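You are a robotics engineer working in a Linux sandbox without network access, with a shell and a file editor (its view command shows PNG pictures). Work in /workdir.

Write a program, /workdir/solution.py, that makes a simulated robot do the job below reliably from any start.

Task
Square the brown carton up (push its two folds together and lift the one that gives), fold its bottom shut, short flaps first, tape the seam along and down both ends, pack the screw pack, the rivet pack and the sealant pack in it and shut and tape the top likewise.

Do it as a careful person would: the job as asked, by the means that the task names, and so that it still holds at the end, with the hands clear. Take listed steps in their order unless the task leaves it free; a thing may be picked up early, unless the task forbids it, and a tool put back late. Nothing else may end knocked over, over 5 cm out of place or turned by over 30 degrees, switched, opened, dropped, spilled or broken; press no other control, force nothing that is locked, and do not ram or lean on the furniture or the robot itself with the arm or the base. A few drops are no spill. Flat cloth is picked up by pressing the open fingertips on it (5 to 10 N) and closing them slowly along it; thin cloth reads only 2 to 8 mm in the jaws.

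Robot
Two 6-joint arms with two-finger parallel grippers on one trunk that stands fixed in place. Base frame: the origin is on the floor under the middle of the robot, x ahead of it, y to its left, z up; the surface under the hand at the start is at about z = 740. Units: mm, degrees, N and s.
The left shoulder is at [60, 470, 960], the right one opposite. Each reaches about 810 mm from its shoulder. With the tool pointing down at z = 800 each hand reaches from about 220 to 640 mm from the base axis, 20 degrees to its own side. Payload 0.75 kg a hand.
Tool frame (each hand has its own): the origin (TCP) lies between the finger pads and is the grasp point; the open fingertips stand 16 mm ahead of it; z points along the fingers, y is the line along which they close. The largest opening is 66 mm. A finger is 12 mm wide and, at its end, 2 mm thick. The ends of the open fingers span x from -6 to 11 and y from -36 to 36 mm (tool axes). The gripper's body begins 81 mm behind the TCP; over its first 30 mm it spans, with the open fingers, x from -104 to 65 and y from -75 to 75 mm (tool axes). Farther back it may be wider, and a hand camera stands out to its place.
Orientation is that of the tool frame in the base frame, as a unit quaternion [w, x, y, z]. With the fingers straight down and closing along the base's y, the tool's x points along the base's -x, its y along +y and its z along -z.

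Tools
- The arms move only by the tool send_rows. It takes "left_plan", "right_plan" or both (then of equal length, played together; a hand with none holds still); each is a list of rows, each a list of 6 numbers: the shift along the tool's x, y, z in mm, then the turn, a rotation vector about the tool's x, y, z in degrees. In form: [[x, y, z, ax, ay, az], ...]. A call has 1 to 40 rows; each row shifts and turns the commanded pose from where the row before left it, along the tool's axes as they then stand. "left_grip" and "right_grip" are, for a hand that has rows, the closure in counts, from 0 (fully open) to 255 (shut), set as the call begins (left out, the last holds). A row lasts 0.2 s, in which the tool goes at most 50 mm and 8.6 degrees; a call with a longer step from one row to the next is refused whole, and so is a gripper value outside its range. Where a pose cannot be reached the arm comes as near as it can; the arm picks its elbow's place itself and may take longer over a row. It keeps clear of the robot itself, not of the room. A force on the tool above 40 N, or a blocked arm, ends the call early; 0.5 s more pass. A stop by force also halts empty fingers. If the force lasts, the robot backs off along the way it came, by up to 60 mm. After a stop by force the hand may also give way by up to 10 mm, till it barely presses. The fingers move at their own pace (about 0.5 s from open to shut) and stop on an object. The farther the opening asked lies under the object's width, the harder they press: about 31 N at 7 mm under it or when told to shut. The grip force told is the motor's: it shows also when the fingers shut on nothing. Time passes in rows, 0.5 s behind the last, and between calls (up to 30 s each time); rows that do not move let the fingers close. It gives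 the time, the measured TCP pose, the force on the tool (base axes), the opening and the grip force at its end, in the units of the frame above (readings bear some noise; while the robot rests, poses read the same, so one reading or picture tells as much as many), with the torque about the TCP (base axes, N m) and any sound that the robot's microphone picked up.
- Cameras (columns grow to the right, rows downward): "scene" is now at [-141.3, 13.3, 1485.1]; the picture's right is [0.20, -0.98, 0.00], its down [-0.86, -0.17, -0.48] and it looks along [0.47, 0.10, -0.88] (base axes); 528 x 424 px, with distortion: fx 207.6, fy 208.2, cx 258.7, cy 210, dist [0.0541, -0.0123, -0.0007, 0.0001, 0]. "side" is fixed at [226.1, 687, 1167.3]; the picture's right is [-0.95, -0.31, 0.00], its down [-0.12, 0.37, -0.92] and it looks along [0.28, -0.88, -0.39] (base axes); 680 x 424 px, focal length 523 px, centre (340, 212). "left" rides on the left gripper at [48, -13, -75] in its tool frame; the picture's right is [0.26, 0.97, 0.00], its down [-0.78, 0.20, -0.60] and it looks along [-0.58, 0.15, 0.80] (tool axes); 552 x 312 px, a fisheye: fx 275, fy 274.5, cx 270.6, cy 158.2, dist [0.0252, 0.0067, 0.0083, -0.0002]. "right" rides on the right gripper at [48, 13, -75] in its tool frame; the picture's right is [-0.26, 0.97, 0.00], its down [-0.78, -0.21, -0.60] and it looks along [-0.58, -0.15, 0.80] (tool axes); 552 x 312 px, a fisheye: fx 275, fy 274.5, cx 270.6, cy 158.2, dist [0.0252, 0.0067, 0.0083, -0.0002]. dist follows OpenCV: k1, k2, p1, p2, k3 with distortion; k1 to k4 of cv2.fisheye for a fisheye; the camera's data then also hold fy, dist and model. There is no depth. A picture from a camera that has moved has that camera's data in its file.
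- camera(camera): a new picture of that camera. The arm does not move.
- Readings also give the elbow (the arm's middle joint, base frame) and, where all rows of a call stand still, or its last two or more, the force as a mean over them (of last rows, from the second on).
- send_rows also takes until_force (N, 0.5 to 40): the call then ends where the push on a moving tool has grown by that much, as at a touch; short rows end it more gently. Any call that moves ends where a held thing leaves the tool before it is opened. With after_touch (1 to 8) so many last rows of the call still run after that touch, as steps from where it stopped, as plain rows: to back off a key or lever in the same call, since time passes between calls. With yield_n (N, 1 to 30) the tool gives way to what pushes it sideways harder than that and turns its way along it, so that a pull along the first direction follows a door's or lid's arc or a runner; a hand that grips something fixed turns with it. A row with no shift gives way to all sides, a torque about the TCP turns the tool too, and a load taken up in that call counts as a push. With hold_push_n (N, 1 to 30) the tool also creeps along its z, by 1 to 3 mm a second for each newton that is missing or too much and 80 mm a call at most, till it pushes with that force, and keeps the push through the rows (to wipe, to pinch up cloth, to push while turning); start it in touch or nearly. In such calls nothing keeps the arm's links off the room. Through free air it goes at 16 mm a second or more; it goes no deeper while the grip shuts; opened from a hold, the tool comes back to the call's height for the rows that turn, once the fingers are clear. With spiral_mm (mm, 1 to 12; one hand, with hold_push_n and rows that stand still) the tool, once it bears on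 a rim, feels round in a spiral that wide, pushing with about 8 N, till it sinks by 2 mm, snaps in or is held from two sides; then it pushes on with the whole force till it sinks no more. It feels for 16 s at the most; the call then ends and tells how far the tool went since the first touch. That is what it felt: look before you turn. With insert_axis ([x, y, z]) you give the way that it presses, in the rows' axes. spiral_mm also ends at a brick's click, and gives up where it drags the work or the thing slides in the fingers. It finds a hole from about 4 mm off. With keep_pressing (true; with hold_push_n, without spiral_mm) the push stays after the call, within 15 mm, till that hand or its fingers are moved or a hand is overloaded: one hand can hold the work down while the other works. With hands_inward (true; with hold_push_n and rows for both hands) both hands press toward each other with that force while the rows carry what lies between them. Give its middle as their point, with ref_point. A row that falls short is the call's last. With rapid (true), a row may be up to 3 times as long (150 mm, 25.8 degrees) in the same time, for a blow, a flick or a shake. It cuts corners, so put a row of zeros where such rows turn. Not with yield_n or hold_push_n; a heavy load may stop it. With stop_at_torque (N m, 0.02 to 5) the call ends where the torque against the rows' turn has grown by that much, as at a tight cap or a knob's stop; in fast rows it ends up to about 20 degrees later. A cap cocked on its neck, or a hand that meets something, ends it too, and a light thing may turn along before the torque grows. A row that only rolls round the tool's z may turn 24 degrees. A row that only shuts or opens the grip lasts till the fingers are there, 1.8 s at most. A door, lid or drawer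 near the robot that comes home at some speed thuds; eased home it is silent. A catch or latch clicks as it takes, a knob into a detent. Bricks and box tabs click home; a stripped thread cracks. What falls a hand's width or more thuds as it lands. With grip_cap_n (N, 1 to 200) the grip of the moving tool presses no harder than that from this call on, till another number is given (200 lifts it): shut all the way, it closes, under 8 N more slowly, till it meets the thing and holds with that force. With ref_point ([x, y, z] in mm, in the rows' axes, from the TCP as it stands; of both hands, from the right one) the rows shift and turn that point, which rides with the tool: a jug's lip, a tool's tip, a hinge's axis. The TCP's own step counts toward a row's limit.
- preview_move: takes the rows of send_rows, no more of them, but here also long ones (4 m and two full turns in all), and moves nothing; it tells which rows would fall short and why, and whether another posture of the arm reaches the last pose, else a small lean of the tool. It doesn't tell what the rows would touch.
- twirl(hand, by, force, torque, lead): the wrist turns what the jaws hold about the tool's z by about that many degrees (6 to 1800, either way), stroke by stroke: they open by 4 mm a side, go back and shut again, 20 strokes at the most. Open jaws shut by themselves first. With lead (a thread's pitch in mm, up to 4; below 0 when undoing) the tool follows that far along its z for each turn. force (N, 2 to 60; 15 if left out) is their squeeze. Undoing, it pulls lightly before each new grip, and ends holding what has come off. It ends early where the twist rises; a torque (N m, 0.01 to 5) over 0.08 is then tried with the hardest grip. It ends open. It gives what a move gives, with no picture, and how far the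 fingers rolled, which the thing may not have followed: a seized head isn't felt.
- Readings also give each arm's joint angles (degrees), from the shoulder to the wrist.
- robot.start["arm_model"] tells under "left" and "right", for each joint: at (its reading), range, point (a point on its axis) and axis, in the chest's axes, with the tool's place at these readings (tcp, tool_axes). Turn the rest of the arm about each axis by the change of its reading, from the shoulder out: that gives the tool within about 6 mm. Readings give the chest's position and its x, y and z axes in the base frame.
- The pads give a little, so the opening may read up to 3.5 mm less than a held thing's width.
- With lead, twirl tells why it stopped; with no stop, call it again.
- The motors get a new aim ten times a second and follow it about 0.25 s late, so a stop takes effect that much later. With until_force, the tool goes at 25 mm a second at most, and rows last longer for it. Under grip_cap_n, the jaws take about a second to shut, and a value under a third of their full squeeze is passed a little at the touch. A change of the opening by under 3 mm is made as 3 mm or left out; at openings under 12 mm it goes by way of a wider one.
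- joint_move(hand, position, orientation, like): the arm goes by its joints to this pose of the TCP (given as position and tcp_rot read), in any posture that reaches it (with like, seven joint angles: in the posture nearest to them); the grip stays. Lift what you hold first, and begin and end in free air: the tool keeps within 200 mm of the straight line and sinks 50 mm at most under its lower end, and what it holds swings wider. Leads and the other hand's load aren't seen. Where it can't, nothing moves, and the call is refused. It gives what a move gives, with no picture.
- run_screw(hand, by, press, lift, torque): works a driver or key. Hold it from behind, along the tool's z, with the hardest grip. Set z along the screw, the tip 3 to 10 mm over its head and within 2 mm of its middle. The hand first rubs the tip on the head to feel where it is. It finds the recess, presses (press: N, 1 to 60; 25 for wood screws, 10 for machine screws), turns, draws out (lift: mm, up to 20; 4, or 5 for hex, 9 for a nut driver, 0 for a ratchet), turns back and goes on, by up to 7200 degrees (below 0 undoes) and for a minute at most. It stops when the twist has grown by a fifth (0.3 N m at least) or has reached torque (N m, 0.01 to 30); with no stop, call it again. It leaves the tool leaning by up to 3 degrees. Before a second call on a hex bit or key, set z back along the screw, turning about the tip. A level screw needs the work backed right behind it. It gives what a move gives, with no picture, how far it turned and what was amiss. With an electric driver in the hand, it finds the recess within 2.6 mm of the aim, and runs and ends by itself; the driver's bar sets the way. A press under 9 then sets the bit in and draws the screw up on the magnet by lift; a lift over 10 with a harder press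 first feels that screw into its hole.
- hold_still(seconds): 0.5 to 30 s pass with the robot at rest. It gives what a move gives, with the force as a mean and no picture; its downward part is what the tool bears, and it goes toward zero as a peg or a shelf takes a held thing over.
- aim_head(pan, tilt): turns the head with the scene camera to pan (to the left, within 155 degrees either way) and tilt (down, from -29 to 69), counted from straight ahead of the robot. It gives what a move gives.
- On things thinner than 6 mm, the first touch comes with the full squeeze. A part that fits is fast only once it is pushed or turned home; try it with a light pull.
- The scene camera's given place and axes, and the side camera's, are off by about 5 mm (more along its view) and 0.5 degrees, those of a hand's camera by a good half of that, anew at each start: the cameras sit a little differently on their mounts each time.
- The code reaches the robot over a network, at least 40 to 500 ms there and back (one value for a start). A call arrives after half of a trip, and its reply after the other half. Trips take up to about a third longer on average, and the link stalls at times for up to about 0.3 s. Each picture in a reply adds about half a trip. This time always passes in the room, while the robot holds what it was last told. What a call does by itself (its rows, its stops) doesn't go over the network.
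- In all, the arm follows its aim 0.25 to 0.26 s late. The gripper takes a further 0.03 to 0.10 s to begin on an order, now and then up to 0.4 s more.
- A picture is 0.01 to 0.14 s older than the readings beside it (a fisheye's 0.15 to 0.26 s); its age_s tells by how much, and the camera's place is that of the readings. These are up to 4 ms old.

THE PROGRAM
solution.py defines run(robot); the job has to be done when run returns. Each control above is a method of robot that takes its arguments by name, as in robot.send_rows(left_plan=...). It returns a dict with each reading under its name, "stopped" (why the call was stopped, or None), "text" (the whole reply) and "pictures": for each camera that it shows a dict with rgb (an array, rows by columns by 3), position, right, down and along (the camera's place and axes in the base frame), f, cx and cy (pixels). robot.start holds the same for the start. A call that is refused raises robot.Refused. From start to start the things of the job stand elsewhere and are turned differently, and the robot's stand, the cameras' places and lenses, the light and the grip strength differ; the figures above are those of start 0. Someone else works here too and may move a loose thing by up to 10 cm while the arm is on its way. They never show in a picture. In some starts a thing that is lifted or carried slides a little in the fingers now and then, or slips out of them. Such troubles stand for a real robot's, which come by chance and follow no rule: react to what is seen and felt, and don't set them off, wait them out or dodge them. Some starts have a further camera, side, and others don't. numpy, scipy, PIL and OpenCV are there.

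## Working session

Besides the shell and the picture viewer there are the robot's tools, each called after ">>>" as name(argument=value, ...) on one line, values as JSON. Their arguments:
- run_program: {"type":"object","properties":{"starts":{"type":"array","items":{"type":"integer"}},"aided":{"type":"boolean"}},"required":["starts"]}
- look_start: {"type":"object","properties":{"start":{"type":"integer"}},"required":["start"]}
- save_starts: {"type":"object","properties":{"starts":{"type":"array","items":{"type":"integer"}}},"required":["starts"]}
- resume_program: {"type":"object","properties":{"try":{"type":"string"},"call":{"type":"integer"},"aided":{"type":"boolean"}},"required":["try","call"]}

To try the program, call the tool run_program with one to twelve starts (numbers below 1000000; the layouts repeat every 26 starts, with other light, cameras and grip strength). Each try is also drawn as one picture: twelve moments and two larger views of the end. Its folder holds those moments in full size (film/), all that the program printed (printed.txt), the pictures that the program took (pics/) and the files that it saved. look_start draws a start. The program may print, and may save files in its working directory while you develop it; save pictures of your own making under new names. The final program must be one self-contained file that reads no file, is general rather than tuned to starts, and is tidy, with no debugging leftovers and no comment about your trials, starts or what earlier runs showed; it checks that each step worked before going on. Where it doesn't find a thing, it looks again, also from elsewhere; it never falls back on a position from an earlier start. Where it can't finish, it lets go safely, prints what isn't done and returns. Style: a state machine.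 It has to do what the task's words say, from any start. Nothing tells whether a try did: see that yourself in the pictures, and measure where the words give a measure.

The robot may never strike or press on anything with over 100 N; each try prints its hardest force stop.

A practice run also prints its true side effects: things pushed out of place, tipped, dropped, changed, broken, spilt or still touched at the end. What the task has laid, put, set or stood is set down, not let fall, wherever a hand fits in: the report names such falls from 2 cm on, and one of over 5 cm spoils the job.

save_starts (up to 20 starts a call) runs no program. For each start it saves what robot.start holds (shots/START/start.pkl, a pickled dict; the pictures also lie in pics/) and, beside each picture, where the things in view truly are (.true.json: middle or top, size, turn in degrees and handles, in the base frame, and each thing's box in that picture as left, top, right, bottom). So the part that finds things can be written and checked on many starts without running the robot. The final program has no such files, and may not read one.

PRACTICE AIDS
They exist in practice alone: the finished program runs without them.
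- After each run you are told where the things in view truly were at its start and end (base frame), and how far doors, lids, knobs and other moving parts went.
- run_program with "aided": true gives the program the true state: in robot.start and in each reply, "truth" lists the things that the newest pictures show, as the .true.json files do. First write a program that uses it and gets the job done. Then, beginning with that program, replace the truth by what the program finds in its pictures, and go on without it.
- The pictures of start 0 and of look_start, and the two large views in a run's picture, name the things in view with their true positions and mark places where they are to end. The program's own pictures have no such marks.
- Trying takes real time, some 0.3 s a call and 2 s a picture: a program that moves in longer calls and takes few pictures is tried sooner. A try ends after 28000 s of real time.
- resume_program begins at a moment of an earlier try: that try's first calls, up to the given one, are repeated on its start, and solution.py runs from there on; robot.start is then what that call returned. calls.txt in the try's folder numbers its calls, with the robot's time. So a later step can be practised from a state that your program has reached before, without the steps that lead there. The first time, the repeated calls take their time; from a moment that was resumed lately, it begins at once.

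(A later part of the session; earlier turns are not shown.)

```bash
cd /workdir && sed -n 222,345p src/job.py
```

```text
            raise Trouble("the carton has not opened")
        arc = ((36, 40, 28), (48, 43, 25), (60, 46, 10), (72, 48, -3), (85, 49, -10), (97, 49, -15))
        lift(8, *[(*stage, 3) for stage in arc[1:]], *[(*stage, 1) for stage in arc[-2::-1]], (30, 40, 25, 0))
        arms.go(25, left=[on_left_fold(flat, 10, 30, 40), on_left_fold(flat, 20, 120)], right=[on_right_fold(flat, 30, 25, gap=15) + up * Z for up in (10, 120)])
        arms.go(42, left=PARK, right=PARK)
        self.carton = Carton(flat @ Pose((85 * cosd(34), 0, 0)), lying=1, corner=34)
        self.see_carton((-12, -6, 0, 6, 12))
        return self.stand

    def pinch(self, hand):
        self.arms.go(grip={hand: SHUT}, wait=3)
        check(0.7 < self.arms.width[hand] < 8, f"the {hand} hand has missed its flap")

    def stand(self):
        """Takes the lying carton by the upper one of its bottom flaps and stands it up, bottom uppermost."""
        arms, lying = self.arms, self.carton
        if lying.corner < 18:
            return self.shift_flat
        pinch = pinching(lying, -10, 0)
        scoop = [pinch.about(pinch.p, lying.place.R[:, 0], -pitch) + lying.place.R @ (0, depth, up) for pitch, depth, up in
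                 ((45, -62, 110), (45, -62, 8), (32, -25, -2), (16, 0, -2))]
        arms.go(42, grip=dict(right=50), right=arms.posture("right", scoop[0], vec(70, 0, 140, -100, 60, 50)))
        arms.go(12, right=scoop[1])
        arms.go(12, right=scoop[2:])
        self.pinch("right")
        corner = lying.corner + 16
        self.carton = Carton(WORK_PLACE @ Pose(20 * X), corner=corner)
        end = pinching(self.carton, -10, 0)
        way = {r: scoop[-1].toward(end, (r - 16) / 74) for r in (18, 30, 45, 68, 90)}
        arms.go(15, 5, right=[pose + (BENCH + 221 * sind(r) + 170 * sind(corner + 4) * cosd(r) + 15 - pose.p[2]) * Z for r, pose in way.items()])
        arms.go(5, right=end)
        arms.go(grip=dict(right=40), wait=2)
        arms.go(30, right=[end.back(95), PARK])
        self.see_carton((-16, -8, 0, 8, 16))
        return self.overfold

    def overfold(self):
        """Shifts the far wall past the right angle while the left hand stops the rest, so that the carton stays square."""
        arms, carton = self.arms, self.carton
        pinch = pinching(carton)
        above = pinch.back(110).about(pinch.back(95).p, carton.place.R[:, 0], 15)
        arms.go(42, grip=dict(left=SHUT, right=50), left=arms.posture("left", on_left_wall(carton, 70) + 60 * Z, WRIST_UP), right=arms.posture("right", above))
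        arms.settle(*HANDS)
        arms.go(15, left=on_left_wall(carton, 15), right=pinch)
        self.pinch("right")
        corners = (*np.linspace(carton.corner, 136, 6), 120, 100, 80) if carton.corner < 78 else (80,)
        shapes = [Carton(WORK_PLACE + 2 * Z, corner=corner) for corner in corners]
        arms.go(8, left=[on_left_wall(shape) for shape in shapes], right=[pinching(shape) for shape in shapes])
        arms.go(20, left=on_left_wall(shapes[-1], 90) + 60 * Z, right=(pinching(shapes[-1]) + -2 * Z).pushing(-5 * Z))
        self.see_carton((-8, 0, 8), place=WORK_PLACE, corner=80)
        return self.fold_left

    def crease(self, *hands):
        """Bends short flaps all the way in, so that they no longer stand up.

        One hand alone pushes close to the wall that the other holds, so as not to push the walls askew."""
        arms, angles = self.arms, (0, 15, 30, 45, 60, 80, 104)
        holder, = set(HANDS) - set(hands) or [None]
        top = self.carton.top() @ Pose(OWN_SIDE.get(holder, 0) * 85 * (self.carton.across() - Y))
        aside = lambda angle: np.interp(angle, (30, 65), (24 * OWN_SIDE.get(holder, 0), 0))
        drag = -2.5 * OWN_SIDE.get(holder, 0) * top.R[:, 1]
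        hold = {holder: [arms.aim(holder).pushing(top.R @ (-4 * OWN_SIDE[holder] * cosd(a) * (a > 0), 0, -5)) for a in angles]} if holder else {}
        arms.go(grip={h: 52 for h in hands}, **{h: arms.posture(h, on_short_flap(top, h, 0, aside(0), gap=60) + 50 * Z) for h in hands})
        arms.settle(*hands)
        arms.go(12, **{h: [on_short_flap(top, h, 0, aside(0), gap=gap) for gap in (50, 4)] for h in hands})
        arms.go(7, **{h: [on_short_flap(top, h, a, aside(a), force=4.5 * (a > 0)).pushing(drag * (40 < a < 90)) for a in angles] for h in hands}, **hold); peek(self, 'side')
        arms.go(15, **{h: [on_short_flap(top, h, a, aside(90), gap=gap) for a, gap in ((75, 4), (50, 4), (0, 30))] for h in hands})
        self.see_carton((-5, 0, 5), place=on_bench(*top.p[:2], yaw_of(top)), corner=90, upper=(45, 45 * ("right" in hands), 0, 0))

    def fold_left(self):
        self.crease("left")
        return self.fold_right

    def fold_right(self):
        arms, pinch, hold = self.arms, self.arms.aim("right"), on_near_flap(self.carton.top())
        arms.go(15, grip=dict(left=56), left=[hold.back(70), hold]); peek(self, 'side')
        self.pinch("left")
        arms.go(grip=dict(right=30), wait=2, right=pinch)
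        arms.go(20, right=pinch.back(95))
        self.crease("right")
        arms.go(grip=dict(left=30), wait=2, left=hold)
        arms.go(20, left=hold.back(70))
        return self.fold_long

    def fold_top(self):
        self.centred()
        self.crease(*HANDS)
        return self.fold_long

    def centred(self):
        """The standing carton, after it has been moved back to the work place if it has strayed."""
        carton = self.see_carton()
        for _ in range(3):
            off = WORK_PLACE.inv() @ carton.place
            if np.linalg.norm(off.p) > 25 or abs(yaw_of(off)) > 5:
                self.carry(carton.top(), carton.but(place=WORK_PLACE).top())
                carton = self.see_carton(place=WORK_PLACE)
        return carton

    def carry(self, begin, end):
        """Both hands lift the carton by its end walls and set it down elsewhere."""
        def hold(step, swing, top, *stages):
            self.arms.go(step, swing, **{h: [by_end_wall(top, h, *stage) for stage in stages] for h in HANDS})

        self.arms.go(grip={h: OPEN for h in HANDS}, **{h: self.arms.posture(h, by_end_wall(begin, h, 50, 40)) for h in HANDS})
        hold(6, 7, begin, (10, 0), (0, 0), (0, 0, 12), (0, 30, 12))
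        hold(6, 2, end, (0, 30, 12), (0, 0, 12), (0, 0), (15, 0)); peek(self, 'side')
        hold(20, 7, end, (50, 80)); peek(self, 'side')
        self.park(*HANDS)

    def push_long(self, hand, **holder):
        """A stiff flap is first pushed close to the hand that holds the carton, so as not to turn it.

        If the carton has slid away all the same, that hand tells how far, and the flap is pushed once more."""
        arms, top = self.arms, self.carton.top()
        arc = (0, 0), (25, 0), (45, 3), (65, 6), (80, 9), (90, 15)
        stages = [*[(*stage, 15) for stage in arc], (68, 0, 15), (68, 0), *arc[-2:]] if holder else arc
        way = [on_long_flap(top, hand, angle, SPREAD[hand], *more) for angle, *more in stages]
        arms.go(20, grip={hand: SPREAD[hand]}, **{hand: [on_long_flap(top, hand, 0, SPREAD[hand], out=140), way[0]]})
        arms.go(7, **{hand: way[1:]}, **holder)
        slid = sum(arms.off(h) @ top.R[:, 1] for h in holder)
        if slid < -12:
            self.carton = self.carton.but(place=self.carton.place + (slid - 3) * top.R[:, 1])
            arms.go(7, **{hand: [on_long_flap(self.carton.top(), hand, angle, SPREAD[hand], *more) for angle, *more in stages[1:]]})
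```

```bash
cd /workdir && cat src/senses.py src/flaps.py
```

```text
# ---------------------------------------------------------------- knowing where things are

GAZE = dict(pan=-20, tilt=50)
BENCH_MIDDLE = on_bench(450, -200, 0)
FAR_CORNER = vec(294, 137, 8)                       # in the flat carton's frame
GUN_PLACES = [(460, y) for y in (-700, -420, -120)]
PACK_AREAS = [*[(on_bench(x, y, 0), 110) for y in (60, 250, -130, -320) for x in (550, 380)], (Pose((60, 0, TABLE)), 130)]


def in_clear_view(pixels):
    """Which pixels of a hand camera's picture lie beside the fingers."""
    u, v = pixels[..., 0], pixels[..., 1]
    return (np.abs(u - 275) < 265) & (v > 8) & (v < 304) & ((v < 80) | (np.abs(u - 272) < 60 + 0.2 * v))


def facing(hand, eye, target, roll, nod):
    """Tool pose from which the hand's camera, at `eye`, sees a target some degrees above the middle of its picture."""
    tool = Pose(eye, axes(target - eye, x=turn(Z, roll) @ X)) @ MOUNT[hand].inv()
    return tool.about(eye, tool.R[:, 1], -nod)


class Senses:
    def __init__(self, robot):
        self.robot = robot
        self.arms = Arms(robot)
        self.mount, self.scene_error, self.calibrated = dict(MOUNT), np.zeros(6), False
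        self.flat, self.carton, self.seat, self.things = None, None, None, {}

    def look(self, camera):
        if camera != "scene":
            self.arms.read(self.robot.hold_still(seconds=0.5))
        arms, view = self.arms, View(self.robot.camera(camera=camera)["pictures"][camera])
        if camera == "scene":
            view.pose = nudge(view.pose, self.scene_error)
            view.hide(ball for h in HANDS for ball in arm_balls(h, arms.joints(h), arms.width[h]))
        else:
            view.pose = arms.at(camera) @ self.mount[camera]
            view.hidden[:] = ~in_clear_view(np.dstack(np.indices(view.hidden.shape)[::-1]))
        return view

    def park(self, *hands):
        self.arms.go(42, **{h: PARK for h in hands})
        self.arms.settle(*hands)

    def look_from(self, hand, eye, target):
        """A picture from a parked hand, which takes its camera as near to `eye` as it can and goes back."""
        for short, nod in itertools.product(range(0, 700, 30), (12, 0)):
            tools = [facing(hand, eye + short * unit((SHOULDER[hand] - eye) * (1, 1, 0)), target, roll, nod) for roll in range(0, 360, 10)]
            options = [q for tool in tools if (q := self.arms.solve(hand, tool, PARK, margin=8)) is not None and q[4] > 15]
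            if options:
                self.arms.go(42, grip={hand: OPEN}, **{hand: min(options, key=lambda q: np.abs(q - PARK).sum())})
                view = self.look(hand)
                self.park(hand)
                return view
        return self.look(hand)

    def views(self, place):
        """Pictures of a place, for as long as more are asked for: from the head, with the head turned to it, and from the hands."""
        yield self.look("scene")
        self.robot.aim_head(pan=heading(place.p + 140 * X), tilt=58)
        view = self.look("scene")
        self.robot.aim_head(**GAZE)
        yield view
        for hand in HANDS:
            if self.arms.parked(hand):
                yield self.look_from(hand, vec(*place.p[:2], 1090), place.p)

    def see_flat(self):
        for view in self.views(BENCH_MIDDLE):
            self.flat = search_flat(view)
            if self.flat:
                return self.flat
        raise Trouble("the flat carton is not to be seen")

    def see_cloth(self):
        """Whether cloth, which is more strongly coloured than card, lies against the flat carton's far corner."""
        view = self.look("scene")
        brown = lambda points: np.median(sample(view.brown, view.project(self.flat @ points)))
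        return brown(FAR_CORNER + [(-14, 15, 0), (8, 15, 0), (14, -7, 0)]) > 1.5 * brown(FLAT_TOP.points)

    def see_packs(self, names):
        """Finds packs, wherever they lie within reach."""
        for name in names:
            for view in self.views(self.things.get(name, PACK_AREAS[0][0])):
                found = [find_thing(view, name, *area, range(-90, 90, 12)) for area in PACK_AREAS]
                fits = [share - spill(view, name, pose) - ramp(pose.p[0], 660, 740) for pose, share in found]
                if max(fits) > 0.55:
                    self.things[name] = found[np.argmax(fits)][0]
                    break
            else:
                raise Trouble(f"the {name} is not to be seen")

    def see_gun(self):
        """Finds the gun. If it does not lie on its plate, the hand takes a second look to tell how it does."""
        for view in self.views(self.things.get(GUN, on_bench(*GUN_PLACES[0], 0))):
            gun, like = find_gun([view], GUN_PLACES, 200, GUN_RESTS[:1])
            if like < 0.43:
                gun, like = find_gun([view], GUN_PLACES, 200, GUN_RESTS[1:])
                if like > 0.15:
                    handle = gun @ (-75, -18, 0)
                    gun, like = find_gun([self.look_from("right", vec(*handle[:2], 1090), handle), view], [handle], 150, GUN_RESTS)
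            log("      gun", ints([*gun.p[:2], yaw_of(gun), roll_of(gun), 100 * like]))
            if like > 0.42:
                self.things[GUN] = gun
                return gun
        raise Trouble("the tape gun is not to be seen")

    def see_closely(self, name, hand):
        """The pose of a thing that has to lie still under the hand that is about to take it."""
        view, last = self.look(hand), self.things[name]
        fits = [find_thing(view, name, last, reach, range(-12, 13, 6)) for reach in (0, 40)]
        pose, share = max(fits, key=lambda fit: fit[1] - np.linalg.norm(fit[0].p - last.p) / 120)
        check(share > 0.38 and np.linalg.norm(pose.p - last.p) < 25, f"the {name} is no longer where it was")
        return pose

    def see_seat(self):
        """How the gun sits in the right hand: its droop, and how far it has slid along and across its handle."""
        view, tool = self.look("right"), self.arms.at("right")
        red = ramp(view.red - view.yellow, 0.08, 0.25) * ramp(view.light, 0.15, 0.25)

        def covered(seat):
            gun = tool @ Pose(seat[3] * Y, turn(Z, seat[4])) @ holding_gun(Pose(), *seat[:3]).inv()
            return red[silhouette(view, coloured_parts(GUN, gun)) > 0]

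        def misfit(seat):
            return (0.45 - covered(seat)).sum() + 60 * np.minimum((seat[1:] / (8, 5, 3, 3)) ** 2, (9, 99, 99, 99)).sum()

        seat = min((vec(droop, along, 0, 0, 0) for droop in range(-40, 66, 4) for along in range(0, 105, 8)), key=misfit)
        seat = minimize(misfit, seat, method="Nelder-Mead", options=dict(initial_simplex=seat + 4 * np.eye(6, 5), xatol=0.1, fatol=3)).x
        log("      seat", seat, covered(seat).mean())
        if covered(seat).mean() < 0.6:
            raise Trouble("the tape gun is not in the hand")
        self.seat = seat[:3]
        return self.seat

    def see_carton(self, corners=(0,), **expected):
        """Finds the carton, which has to have the shape that is expected of it."""
        guess = self.carton.but(**expected)
        for view in self.views(guess.place):
            for reach, yaws in ((40, (-4, 0, 4)), (130, range(-24, 25, 6))):
                carton, share = find_carton(view, guess, reach, yaws, corners)
                if share > 0.62 and abs(carton.corner - guess.corner) < max(corners) + 12:
                    self.carton = carton
                    return carton
        raise Trouble("the carton is not as it should be")

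    def see_contents(self):
        """The packs that lie in the open carton."""
        place = self.see_carton().place
        view = self.look_from("right", place.p + 340 * Z, place.p)
        inside = lambda image: view.ground_map(image.astype(np.float32) * (1 - view.hidden), place + 38 * Z, (116, 80), 2)
        white = (np.abs(view.brown) < 0.25) & (view.light > 1.4 * np.median(inside(view.light)))
        colours = {"screw pack": view.brown < -0.15, "rivet pack": view.yellow - 1.5 * view.red > 0.35, "sealant pack": white}
        log("      contents", *[int(4 * inside(c).sum()) for c in colours.values()])
        return [name for name, colour in colours.items() if inside(colour).sum() > 0.48 * PACKS[name][0] * PACKS[name][1]]

    def see_tape(self, hand):
        """Whether tape runs from the middle of the seam and down the end wall on a hand's side: it is browner than card, or it glares."""
        top, s = self.carton.top(), OWN_SIDE[hand]
        view = self.look_from(hand, top @ (s * 240, 0, 100), top @ (s * 105, 0, -15))

        def gain(image, places):
            pixels = view.project(top @ [[(s * x, y, z) for y in range(-75, 76, 5)] for x, z in places])
            values, card = sample(image, pixels), (sample(view.brown, pixels) > 0.11) & (np.abs(np.arange(-75, 76, 5)) > 40)
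            return np.median(values[:, 11:20], axis=1) / np.median(np.r_[1, values[card]])

        seam, wall = [(x, 2 * BOARD) for x in (5, 35, 70, 100)], [(END + 2, z) for z in (-10, -20, -30)]
        log("      tape", ints(100 * gain(view.brown, seam)), ints(100 * gain(view.light, seam)), ints(100 * gain(view.brown, wall)))
        return np.maximum(gain(view.brown, seam), gain(view.light, seam)).min() > 1.08 and gain(view.brown, wall).min() > 1.25

    def recognise(self, shapes, reach, yaws):
        """Of (changes, meaning) finds the changes to the carton that explain its picture best, and tells their meaning."""
        for view in self.views(self.carton.place):
            found = [(*find_carton(view, self.carton.but(**changes), reach, yaws, (-6, 6)), meaning) for changes, meaning in shapes]
            carton, share, meaning = max(found, key=lambda entry: support(view, entry[0]) * (1 + entry[1]))
            log("      recognise", *[f"{str(getattr(m, '__name__', m))[:8]}:{support(view, c):.0f}/{s:.2f}" for c, s, m in found])
            if share > 0.62:
                self.carton = carton
                return meaning
        raise Trouble("the carton cannot be made out")

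    def viewpoints(self, hand):
        """Joint angles from which a hand's camera sees the flat carton, each as unlike the ones before as can be."""
        view, middle = View(self.robot.start["pictures"][hand]), self.flat @ FLAT_MIDDLE
        found, random = [], np.random.default_rng(0)
        for *eye, roll, nod in random.uniform((220, -560, 1020, 0, 4), (520, 160, 1180, 360, 18), (1500, 5)):
            tool = facing(hand, vec(*eye), middle, roll, nod)
            q = self.arms.solve(hand, tool, PARK, margin=12)
            if q is None or q[4] < 25 or abs(q[3]) > 70 or abs(q[5]) > 120 or tool.p[0] > 520:
                continue
            view.pose = tool @ MOUNT[hand]
            seen = in_clear_view(view.project(self.flat @ FLAT_TOP.points)).mean()
            found.append((np.linalg.norm(middle - eye) / 600 - seen, q))
        found, chosen = [q for _, q in sorted(found, key=lambda f: f[0])[:60]], []
        while found and len(chosen) < 9:
            chosen.append(max(found, key=lambda q: min((np.abs((q - c) * (2, 1, 1, 1, 1, 0.5)).sum() for c in chosen), default=0)))
        return sorted(chosen[:6], key=lambda q: q[5]) + chosen[6:]

    def calibrate(self):
        """Learns the arms' and cameras' errors from pictures of the flat carton, which has to lie still meanwhile."""
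        flat = self.see_flat()
        fit = Calibration(self.look("scene"), flat)
        for hand in HANDS:
            for q in self.viewpoints(hand):
                self.arms.move(step=45, **{hand: q})
                fit.add(hand, self.arms.joints(hand), self.look(hand))
                if fit.count(hand) == 6:
                    break
            self.park(hand)
        fit.solve()
        log(fit.zero, fit.flat.p)
        if np.linalg.norm(self.see_flat().p - flat.p) > 8 or min(map(fit.count, HANDS)) < 3:
            raise Trouble("the pictures of the flat carton do not agree")
        self.arms.zero, self.mount, self.scene_error, self.calibrated = fit.zero, fit.mount, fit.scene_error, True
# ---------------------------------------------------------------- tool poses
# Frames of the carton have x along the seam to the right, y away from the robot and z up; `top` lies amid its upper opening.
# The left hand works the left short flap and the near long one, the right hand the other two.

OWN_SIDE = {"left": -1, "right": 1}
ROLLER, ROLLER_RADIUS = vec(141.5, -51, 0), 12.5      # these points are in the tape gun's frame
AT_WALL = END + BOARD / 2 + ROLLER_RADIUS
GUN_HANDLE, GUN_BALANCE, GUN_WEIGHT = vec(-43, -17.9, -2), vec(20, 0, 0), 4.5
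PAD_TWIST = 3.5                                       # degrees of the gun's twist that prise the fingers apart by 1 mm


def slanted(hand, tilt, camera_side=-X):
    """A tool that points down and leans out over its own end of the carton."""
    return axes((-OWN_SIDE[hand] * sind(tilt), 0, -cosd(tilt)), x=camera_side)


def touching(frame, point, R, force=(0, 0, 0)):
    """Tool pose with the fingertips exerting a force at a point, all given in a frame."""
    return (frame @ tip_at(point, R)).pushing(frame.R @ force, frame @ point)


def on_pack(pack, pitch=0, lean=0, roll=0):
    """The jaws close across a pack; the tool is pitched along it, and leans across it where that is the only way to reach."""
    R = turn(X, lean) @ turn(Y, pitch) @ turn(Z, roll) @ axes(-Z, x=X)
    return pack @ Pose(max(22, 17 + abs(lean) / 3) * Z - R @ (3, 0, 9), R)


def before_taking(pose):
    """From here the hand's camera sees what the tool is to take."""
    return pose + 70 * Z + 35 * unit(pose.R[:, 0] * (1, 1, 0))


def on_flat(point, yaw, force=(0, 0, 0), hand="right"):
    """A hand's fingertips on a point of the flat carton, the tool leaning toward its shoulder."""
    out = (point - SHOULDER[hand]) * (1, 1, 0)
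    tilt = np.interp(np.linalg.norm(out), (480, 720), (5, 45))
    return touching(Pose(), point, turn(np.cross(out, Z), tilt) @ turn(Z, yaw) @ axes(-Z, x=-X), force)


def on_left_fold(flat, gap=0.0, height=0.0, tilt=36, force=(0, 0, 0)):
    """One of the left hand's fingertips rests on the bench; the other, a board's thickness above, meets the fold at its crease."""
    return touching(flat, vec(-END - 2 - gap, 0, 2.7 + height), slanted("left", tilt, -Y), force)


def on_right_fold(flat, corner, tilt, force=0.0, gap=0.0):
    """The sides of the right hand's fingers bear on the fold that rises, pushing along the carton's diagonal."""
    fold, R = vec(END, 0, 4) + (np.interp(corner, (20, 80), (168, 175)) + gap) * vec(cosd(corner), 0, sind(corner)), slanted("right", tilt, X)
    contact = vec(np.interp(corner, (20, 60), (-5, -7)), 0, np.interp(corner, (20, 60), (9, 0)))
    return (flat @ Pose(fold - R @ contact, R)).pushing(-force * flat.R @ vec(cosd(corner / 2), 0, sind(corner / 2)))


def pinching(carton, x=25, tilt=20):
    """The right hand holds the far flap from above."""
    return carton.pose() @ Pose(85 * carton.across() + (x, BOARD / 2, RIM + 36), slanted("right", tilt, X))


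def on_left_wall(carton, gap=0.0):
    wall = carton.top() @ Pose(-120 * X, turn(Z, carton.corner - 90))
    return touching(wall, vec(-BOARD - 2 - gap, -40, -20), turn(Z, 45 - carton.corner / 2) @ slanted("left", 80))


def on_short_flap(top, hand, angle, y=0.0, tilt=None, gap=4.0, force=0.0):
    s = OWN_SIDE[hand]
    along, inward = vec(-s * sind(angle), 0, cosd(angle)), vec(-s * cosd(angle), 0, -sind(angle))
    point = vec(s * END, y, 0) + np.interp(angle, (45, 90), (73, 56)) * along - gap * inward
    return touching(top, point, slanted(hand, tilt or 48 - angle / 6), force * inward)


def on_long_flap(top, hand, angle, spread=0.0, force=0.0, out=80.0):
    """With the fingers spread, only the outer one bears on the flap."""
    s = OWN_SIDE[hand]
    along, inward = vec(0, -s * sind(angle), cosd(angle)), vec(0, -s * cosd(angle), -sind(angle))
    point = vec(s * out, s * (SIDE - spread / 2), BOARD) + np.interp(angle, (20, 80), (66, 54)) * along - 6 * inward
    return touching(top, point, slanted(hand, 35), force * inward)


def forking(top, hand, angle, force=0.0):
    """The jaws lie on both faces of the long flap, and the inner finger bears on the short flap."""
    s = OWN_SIDE[hand]
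    point = vec(s * (END - 45 * sind(angle)), s * SIDE, 7 + 45 * cosd(angle) - 10 * (angle < 0))
    return touching(top, point, slanted(hand, 50), -force * Z)


def bending(top, hand, angle, loose=0.0, force=0.0):
    """The fork turned in about the long flap's crease; a loose one reaches deeper and keeps its inner finger at the wall."""
    s = OWN_SIDE[hand]
    fork = forking(top, hand, 90 + 8 * loose * ramp(angle, 45, 25)) + s * 4 * loose * top.R[:, 1]
    return fork.about(top @ (0, s * SIDE, BOARD), top.R[:, 0], s * angle).pushing(-force * Z)


def on_near_flap(top):
    return touching(top, vec(-93, -SIDE, 42), slanted("left", 50))


def on_far_corner(top, height=0.0, force=0.0):
    """The left hand lies low behind the seam and holds the shut carton down."""
    return touching(top, vec(-95, 58, 12.4 + height), turn(Z, -34) @ slanted("left", 70), -force * Z)


def on_end_wall(place, hand, y, z, roll, gap=0.0, force=0.0):
    s = OWN_SIDE[hand]
    R = turn(Z, -max(s, 0) * (2 + gap / 4)) @ turn(Y, -5 * s) @ turn(X, roll) @ axes(-s * X, x=-Z)
    return touching(place, vec(s * (END + 3 + gap), y, z), R, -s * force * X)


def by_end_wall(top, hand, gap, height, force=0.0):
    s = OWN_SIDE[hand]
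    return touching(top, vec(s * (END + 5 + gap), 0, height - 30), slanted(hand, 42 + 12 * s), -s * force * X)


def holding_gun(gun, droop=0.0, along=0.0, across=0.0):
    return gun @ Pose(GUN_HANDLE - (along, 0, across), axes((sind(droop), 0, -cosd(droop)), x=X)).back(9)


def propping_gun(angle, droop=0.0, height=0.0):
    """The gun points down toward the right shoulder at an angle, with its nose at a height over the bench."""
    handle = SHOULDER["right"] * (1, 1, 0) + turn(Z, -5) @ (500, 0, BENCH + 197 * sind(angle) + 25 * cosd(angle) + height)
    gun = Pose(handle, turn(Z, 175) @ turn(Y, angle)) @ Pose(-GUN_HANDLE)
    return holding_gun(gun, droop)


def laying_gun(angle, along):
    """The gun, held near the end of its handle, is raised by an angle about its nose, which rests on the bench."""
    lying = Pose(SHOULDER["right"] * (1, 1, 0) + turn(Z, -8) @ (415, 0, BENCH + 29), turn(Z, 172))
    return holding_gun(lying.about(lying @ (154, 0, -27), lying.R[:, 1], angle), angle / 2, along)


def rolling(top, seat, twist, x, z, lean, push=(0, 0)):
    """The gun's roller lies across the seam at x, z over the shut flaps and pushes along x and z; its handle leans to the left."""
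    R, roller = top.R @ axes(-Y, x=(sind(lean), 0, -cosd(lean))), top @ (x, 0, z + 1.5 * BOARD)
    gun = Pose(roller - R @ ROLLER, R)
    tool = holding_gun(gun, *seat).about(gun @ GUN_HANDLE, R[:, 2], twist)
    return tool.pushing(GUN_WEIGHT * Z, gun @ GUN_BALANCE).pushing(top.R @ (push[0], 0, push[1]), roller)


def roller_height(top, tool, seat, twist):
    gun = tool @ holding_gun(Pose(), *seat).inv()
    return (gun.about(gun @ GUN_HANDLE, gun.R[:, 2], -twist) @ ROLLER - top.p)[2] - 1.5 * BOARD
```

```bash
cd /workdir && cat exp/ff.py exp/aid.py exp/sheet.py exp/seq.py; ls runs | tail -20
```

```text
# fast-forward: the first moves of a state are only planned, and its first pictures come from a clean run
import sys; sys.path.insert(0,'/workdir/exp')
from aid import *
import restate
def pic(run,n): return glob.glob(f'/workdir/runs/{run}/pics/{n:03d}_*.png')[0]
def start(robot,run,call,**state):
    S=dict(restate.calibration(run)); P=dev.Proxy(robot); j=Job(P); P.job=j; P.n=call
    j.arms.zero=S.pop('zero'); j.__dict__.update(S,calibrated=True,**state); j.arms.resume(*HANDS); j.arms.unsettled=set(); return j
def forward(j,run,moves,pics=()):
    real_move,real_look,left,pics=Arms.move,Senses.look,[moves],list(pics); S=restate.calibration(run)
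    def done():
        if not left[0] and not pics: Arms.move,Senses.look=real_move,real_look; j.arms.read(j.robot.start); log('-- now for real')
    def move(a,step=35.,swing=7.,grip=None,squeeze=0,wait=0,trim=None,**paths):
        a.trim=trim or {}; lines,ends=a.plan({h:p if isinstance(p,list) else [p] for h,p in paths.items()},step,swing); a.opening.update(grip or {})
        for h in lines: a.command[h]=lines[h][-1]
        for s,e in zip((a.goal,a.give,a.drift),ends): s.update(e)
        for h in lines: a.angles[h]=a.goal[h]-a.zero[h]
        left[0]-=1; assert left[0]>=0; done(); return True
    def look(s,c):
        f=pic(run,pics.pop(0)); assert c in f,(c,f)
        if c=='scene':
            v=restate.raw(f); v.pose=nudge(v.pose,s.scene_error); v.hide(b for h in HANDS for b in arm_balls(h,s.arms.joints(h),40))
        else:
            v=restate.raw(f); s.arms.angles[c]=min(postures(c,v.pose@MOUNT[c].inv()),key=lambda q:np.abs(q-s.arms.angles[c]).sum())
            v.pose=s.arms.at(c)@s.mount[c]; v.hidden[:]=~in_clear_view(np.dstack(np.indices(v.hidden.shape)[::-1]))
        done(); return v
    Arms.move,Senses.look=move,look
def say(j,t,*c):
    arms,top=j.arms,j.carton.top()
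    log('>>',t,'w',ints(arms.width.values()),'off',*[ints(top.R.T@arms.off(h)) for h in HANDS],'tips',*[ints(top.inv()@(arms.at(h)@FINGERTIP)) for h in HANDS],'F',*[ints(top.R.T@arms.force[h]) for h in HANDS]); peek(j,*c) if c else 0
def at319(robot):
    "call 167: the right fork has been eased back to its loose pose"
    run='136_start319'; j=start(robot,run,167,carton=Carton(WORK_PLACE,upper=CREASED)); arms=j.arms
    j.carton=find_carton(restate.scene(pic(run,191),j.scene_error,()),j.carton,40,(-4,0,4),(0,))[0]; top=j.carton.top()
    forward(j,run,5)
    arms.go(20, grip={h: 48 for h in HANDS}, **{h: [arms.posture(h, forking(top, h, -10).back(40)), forking(top, h, -10)] for h in HANDS})
    arms.go(8, **{h: [forking(top, h, 50), forking(top, h, 75, 3), forking(top, h, 98, 5)] for h in HANDS})
    arms.go(swing=3, grip={h: 16 for h in HANDS}, **{h: [bending(top, h, a, 1, 5) for a in (12, 25, 45)] for h in HANDS})
    arms.go(swing=3, grip={h: SHUT for h in HANDS}, wait=2, **{h: [bending(top, h, a, force=4) for a in (45, 52)] for h in HANDS})
    arms.go(swing=4,right=bending(top,'right',35)+6*Z)
    return j,arms,top
def at312(robot):
    "call 211: the gun is seated for the first taping"
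    run='136_start312'; j=start(robot,run,211,carton=Carton(WORK_PLACE,upper=DOWN)); arms=j.arms
    n=[int(os.path.basename(f)[:3]) for c,h,f in restate.pictures(run) if h=='scene' and c<200][-2]
    v=restate.scene(pic(run,n),j.scene_error,('right',)); v.hide(arm_balls('left',arms.joints('left'),66))
    j.carton=find_carton(v,j.carton,40,(-4,0,4),(0,))[0]; top=j.carton.top()
    forward(j,run,4,[245])
    arms.go(7,left=[on_long_flap(top,'left',a,OPEN,f) for a,f in((80,9),(90,15))])
    prop=lambda *st: arms.go(25,6,right=[arms.posture("right",propping_gun(*s),LEVEL) for s in st])
    prop((48,0)); prop((60,0)); prop((75,0,30),(90,0,140)); arms.opening.update(left=OPEN,right=SHUT)
    j.see_seat(); j.handle_width=arms.width['right']; j.gun_home=on_bench(474,-537,-5)+29*Z; j.things[GUN]=j.gun_home
    return j,arms,top
# truth-backed seeing and a runner with checkpoints
from geo import *
import dev, traceback
def fake(j): return j.robot.r.__class__.__name__=='Fake'
def truth_carton(S,old=None,off=-3*X):
    t=S['brown carton']; f=vec(*t['centre'])+off
    th=next((S[k]['now'] for k in('left wall','right wall') if k in S),180-S['back wall']['now'] if 'back wall' in S else 90)
    ang=lambda names:[S[n+' flap']['now'] if n+' flap' in S else (old.upper[k] if old else 0) for k,n in enumerate(names)]
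    if t['tilt']<20: return Carton(on_bench(*f[:2],t['yaw'])@Pose((85*cosd(th),0,0)),1,th,old.upper if old else [0]*4)
    yaw=wrap(t['yaw']+80,180)-80; P=on_bench(*f[:2],yaw); half=vec(85*cosd(th),85*sind(th)+1.8,0)
    if abs(wrap(t['yaw']-yaw))<90 and f[2]>830: return Carton(P@Pose(half),0,th,ang(['left bottom','right bottom','front bottom','back bottom']),0)
    return Carton(P@Pose(half*(1,-1,1)),0,180-th,ang(['left top','right top','back top','front top']),90)
def offset(j): return getattr(j,'off',-3*X)
_fc=dev.find_carton; _ft=dev.find_thing; SHARES=[]
def _w(f):
    def g(*a,**k): r=f(*a,**k); SHARES.append(round(r[1],2)); return r
    return g
dev.find_carton=_w(_fc); dev.find_thing=_w(_ft)
def shares(): o=' '.join(map(str,SHARES)); SHARES.clear(); return o
_see_carton=Job.see_carton
def see_carton(j,*a,**k):
    c=j.carton.but(**k)
    if fake(j): j.carton=c; return c
    try: n=_see_carton(j,*a,**k)
    finally: tell(j)
    d=c.place.inv()@n.place; o=f'      carton {ints(n.place.p[:2])} y{yaw_of(n.place):.0f} c{n.corner:.0f} moved {ints([*d.p[:2],yaw_of(d)])} fit {shares()}'
    if 'brown carton' in j.robot.seen:
        T=truth_carton(j.robot.seen,c,offset(j)); e=T.place.inv()@n.place; o+=f' err {ints([*e.p[:2],yaw_of(e),n.corner-T.corner])}'
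    log(o); return n
Job.see_carton=see_carton
def report(j,n):
    t=j.robot.seen.get(n if n!=GUN else 'red tape gun'); P=j.things[n]
    return f' {n[:3]} {ints([*P.p,yaw_of(P)])}'+(f' err {ints([*(P.p-t["centre"]-offset(j))[:2],wrap(yaw_of(P)-t["yaw"]-90*(n!=GUN),180)])}' if t else '')
_see=Job.see_packs
def see(j,names):
    if fake(j):
        for n in names: j.things.setdefault(n,Pose(RESTS[list(PACKS).index(n)]))
        return
    try: _see(j,names)
    finally: log('     ',*[report(j,n) for n in names if n in j.things],'fit',shares())
Job.see_packs=see
_see_gun=Job.see_gun
def see_gun(j):
    if fake(j): return j.things.setdefault(GUN,on_bench(443,-568,16)+29*Z)
    try: return _see_gun(j)
    finally: shares(); tell(j)
Job.see_gun=see_gun
_closely=Job.see_closely
def see_closely(j,n,h):
    if fake(j): return j.things[n]
    P=j.things[n]
    try: r=j.things[n]=_closely(j,n,h)
    finally: log('      close',report(j,n),'moved',ints((j.things[n].p-P.p)[:2]),'fit',shares()); j.things[n]=P
    return r
Job.see_closely=see_closely
_see_flat=Job.see_flat
def see_flat(j):
    if fake(j): j.flat=FLAT_PLACE if hasattr(j,'_f') else j.flat; j._f=1; return j.flat
    r=_see_flat(j); tell(j); return r
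Job.see_flat=see_flat
def resettle(j): j.arms.unsettled=set(HANDS); j.arms.friction={h:FRICTION for h in HANDS}; j.park(*HANDS)
def play(j,first,last=None,most=2):
    s=getattr(j,first); N=[]
    while s:
        n=s.__name__; N.append(n)
        if N.count(n)>(most if n in('recover','shut_again') else 9): log('!! gave up'); j.give_up(); break
        log('--',n)
        try: s=s()
        except Exception as e:
            log('  ',*[l.strip().split('line ')[-1] for l in traceback.format_exc().split('\n') if 'src/' in l][:4]); log('!!',traceback.format_exc().split('\n')[-2]); fake(j) and print('!! FAILED',traceback.format_exc()[-300:]); peek(j,'scene','side')
            if fake(j) or not isinstance(e,(Trouble,j.robot.Refused)): break
            s=j.recover
        mark(j,'after '+n)
        if n==last: break
    if not s: log('!! DONE')
PANEL=[s+p for s in 'LRNF' for p in ('wall','up','low')]
def near(hand,T,w,carton,lim=8,skip=()):
    o=[]; B=carton.panels()
    for n,c in hand_parts(hand,w).items():
        p=T@cloud(c,9)
        o+=[f'{n}/{k}:{d:.0f}' for k,b in zip(PANEL,B) if (d:=b.distance(p))<lim and f'{n[:3]}/{k}' not in skip]
    return ' '.join(o)
_take=Job.take
def take(j,*a,**k):
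    if fake(j): j.robot.r.least=20
    r=_take(j,*a,**k)
    if fake(j): j.robot.r.least=3
    return r
Job.take=take
def inspect(j):
    "close pictures of both end walls"
    T=j.carton.pose()
    for h in HANDS:
        s=OWN_SIDE[h]
        j.arms.go(42,grip={h:OPEN},**{h:aim_cam(j,h,T@(s*260,0,110),T@(s*110,0,20),nod=10)}); j.robot.camera(camera=h)
        j.arms.go(42,**{h:PARK})

_seat=Job.see_seat
def see_seat(j):
    if fake(j): j.seat=np.zeros(3); return j.seat
    r=_seat(j); t=j.robot.seen.get('red tape gun')
    if t: ax=j.arms.at('right').R.T@(vec(*t['centre'])-t['handles'][0]); log(f"      true droop {np.degrees(np.arctan2(ax[2],ax[0])):.0f}")
    return r
Job.see_seat=see_seat

dev.inspect=inspect
_rec=Job.recognise
def recognise(j,shapes,*a):
    if fake(j): return shapes[0][1]
    try: return _rec(j,shapes,*a)
    finally: shares(); tell(j)
Job.recognise=recognise
def among(robot,*cases):
    "resumes the case (run, call, first[, last]) whose time fits"
    def clock(c): return next(float(l.split()[1]) for l in open(glob.glob(f'/workdir/runs/{c[0]}*/calls.txt')[0]) if l.split()[0]==str(c[1]))
    c=cases[0] if robot.__class__.__name__=='Fake' else min(cases,key=lambda c:abs(clock(c)-robot.start['clock']))
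    log('case',c); j=begin(robot,c[:2]); play(j,*c[2:]); return j
_tape=Job.see_tape
Job.see_tape=lambda j,h: _tape(j,h) or fake(j)
_contents=Job.see_contents
def see_contents(j):
    r=_contents(j); return [n for n in PACKS if n not in j.unpacked[1:]] if fake(j) else r
Job.see_contents=see_contents
# sheet.py RUN_startN pic pic ...  (fNN for film frames) -> v/a.png
import sys,glob,cv2,numpy as np,os
I=[]
for n in sys.argv[1:]:
    if 'start' in n: run=n; continue
    f=sorted(glob.glob(f'/workdir/runs/{run}/film/{n[1:]}_*.png' if n[0]=='f' else f'/workdir/runs/{run}/pics/{int(n):03d}_*.png'))[0]; i=cv2.imread(f)
    i=cv2.resize(i[70:310,100:440],(408,288),interpolation=cv2.INTER_CUBIC) if i.shape[1]==528 else cv2.resize(i[:,55:497] if i.shape[1]==552 else i,(408,288),interpolation=cv2.INTER_AREA)
    cv2.putText(i,run[-3:]+' '+os.path.basename(f)[:-4],(2,14),0,.45,(0,255,255),1); I.append(i)
I+=[I[0]*0]*(-len(I)%3 if len(I)>3 else 0)
cv2.imwrite('/workdir/v/a.png',np.vstack([np.hstack(I[k:k+3]) for k in range(0,len(I),3)]))
# seq.py RUN_startN first last: the calls with their lengths and pictures
import sys; sys.path.insert(0,'/workdir/exp')
from restate import *
run,a,b=sys.argv[1],int(sys.argv[2]),int(sys.argv[3]); P={c:(h,os.path.basename(f)[:3]) for c,h,f in pictures(run)}
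L=[l.split() for l in open(f'/workdir/runs/{run}/calls.txt')]; t=0; o=[]
for l in L:
    c=int(l[0]); d=float(l[1])-t; t=float(l[1])
    if a<=c<=b: o.append(f'[{c}:{P[c][0][0]}{P[c][1]}@{t:.0f}]' if c in P else f'{c}:{d:.1f}' if l[-1]=='send_rows' else f'{c}:{l[-1][:4]}')
print(' '.join(o))
135_start302
135_start303
135_start304
135_start305
135_start306
135_start307
136_start308
136_start309
136_start310
136_start311
136_start312
136_start313
136_start314
136_start315
136_start316
136_start317
136_start318
136_start319
137_start319
138_start312
```

```bash
cd /workdir && python3 exp/sheet.py 136_start315 227 230 245 248 254 257 261 264 269 && cp v/a.png v/b.png && python3 exp/sheet.py 136_start312 292 653 826 136_start314 291 136_start317 306 563 && cat runs/136_start315/printed.txt | head -30
```

```text
fetch_gun: the tape gun has not come along
retrieve_gun: the tape gun is no longer where it was
retrieve_gun: the tape gun is no longer where it was
retrieve_gun: the tape gun is no longer where it was
retrieve_gun: the tape gun is no longer where it was
retrieve_gun: the tape gun is no longer where it was
retrieve_gun: the tape gun is no longer where it was
retrieve_gun: the tape gun is no longer where it was
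Traceback (most recent call last):
  File "solution.py", line 1859, in run
    Job(robot).run()
    ~~~~~~~~~~~~~~^^
  File "solution.py", line 1287, in run
    state = state()
  File "solution.py", line 1320, in recover
    if self.gun_home and self.gun_astray():
                         ~~~~~~~~~~~~~~~^^
  File "solution.py", line 1754, in gun_astray
    off = self.gun_home.inv() @ self.see_gun()
                                ~~~~~~~~~~~~^^
  File "solution.py", line 1145, in see_gun
    for view in self.views(self.things.get(GUN, on_bench(*GUN_PLACES[0], 0))):
                ~~~~~~~~~~^^^^^^^^^^^^^^^^^^^^^^^^^^^^^^^^^^^^^^^^^^^^^^^^^^^
  File "solution.py", line 1111, in views
    view = self.look("scene")
  File "solution.py", line 1085, in look
```

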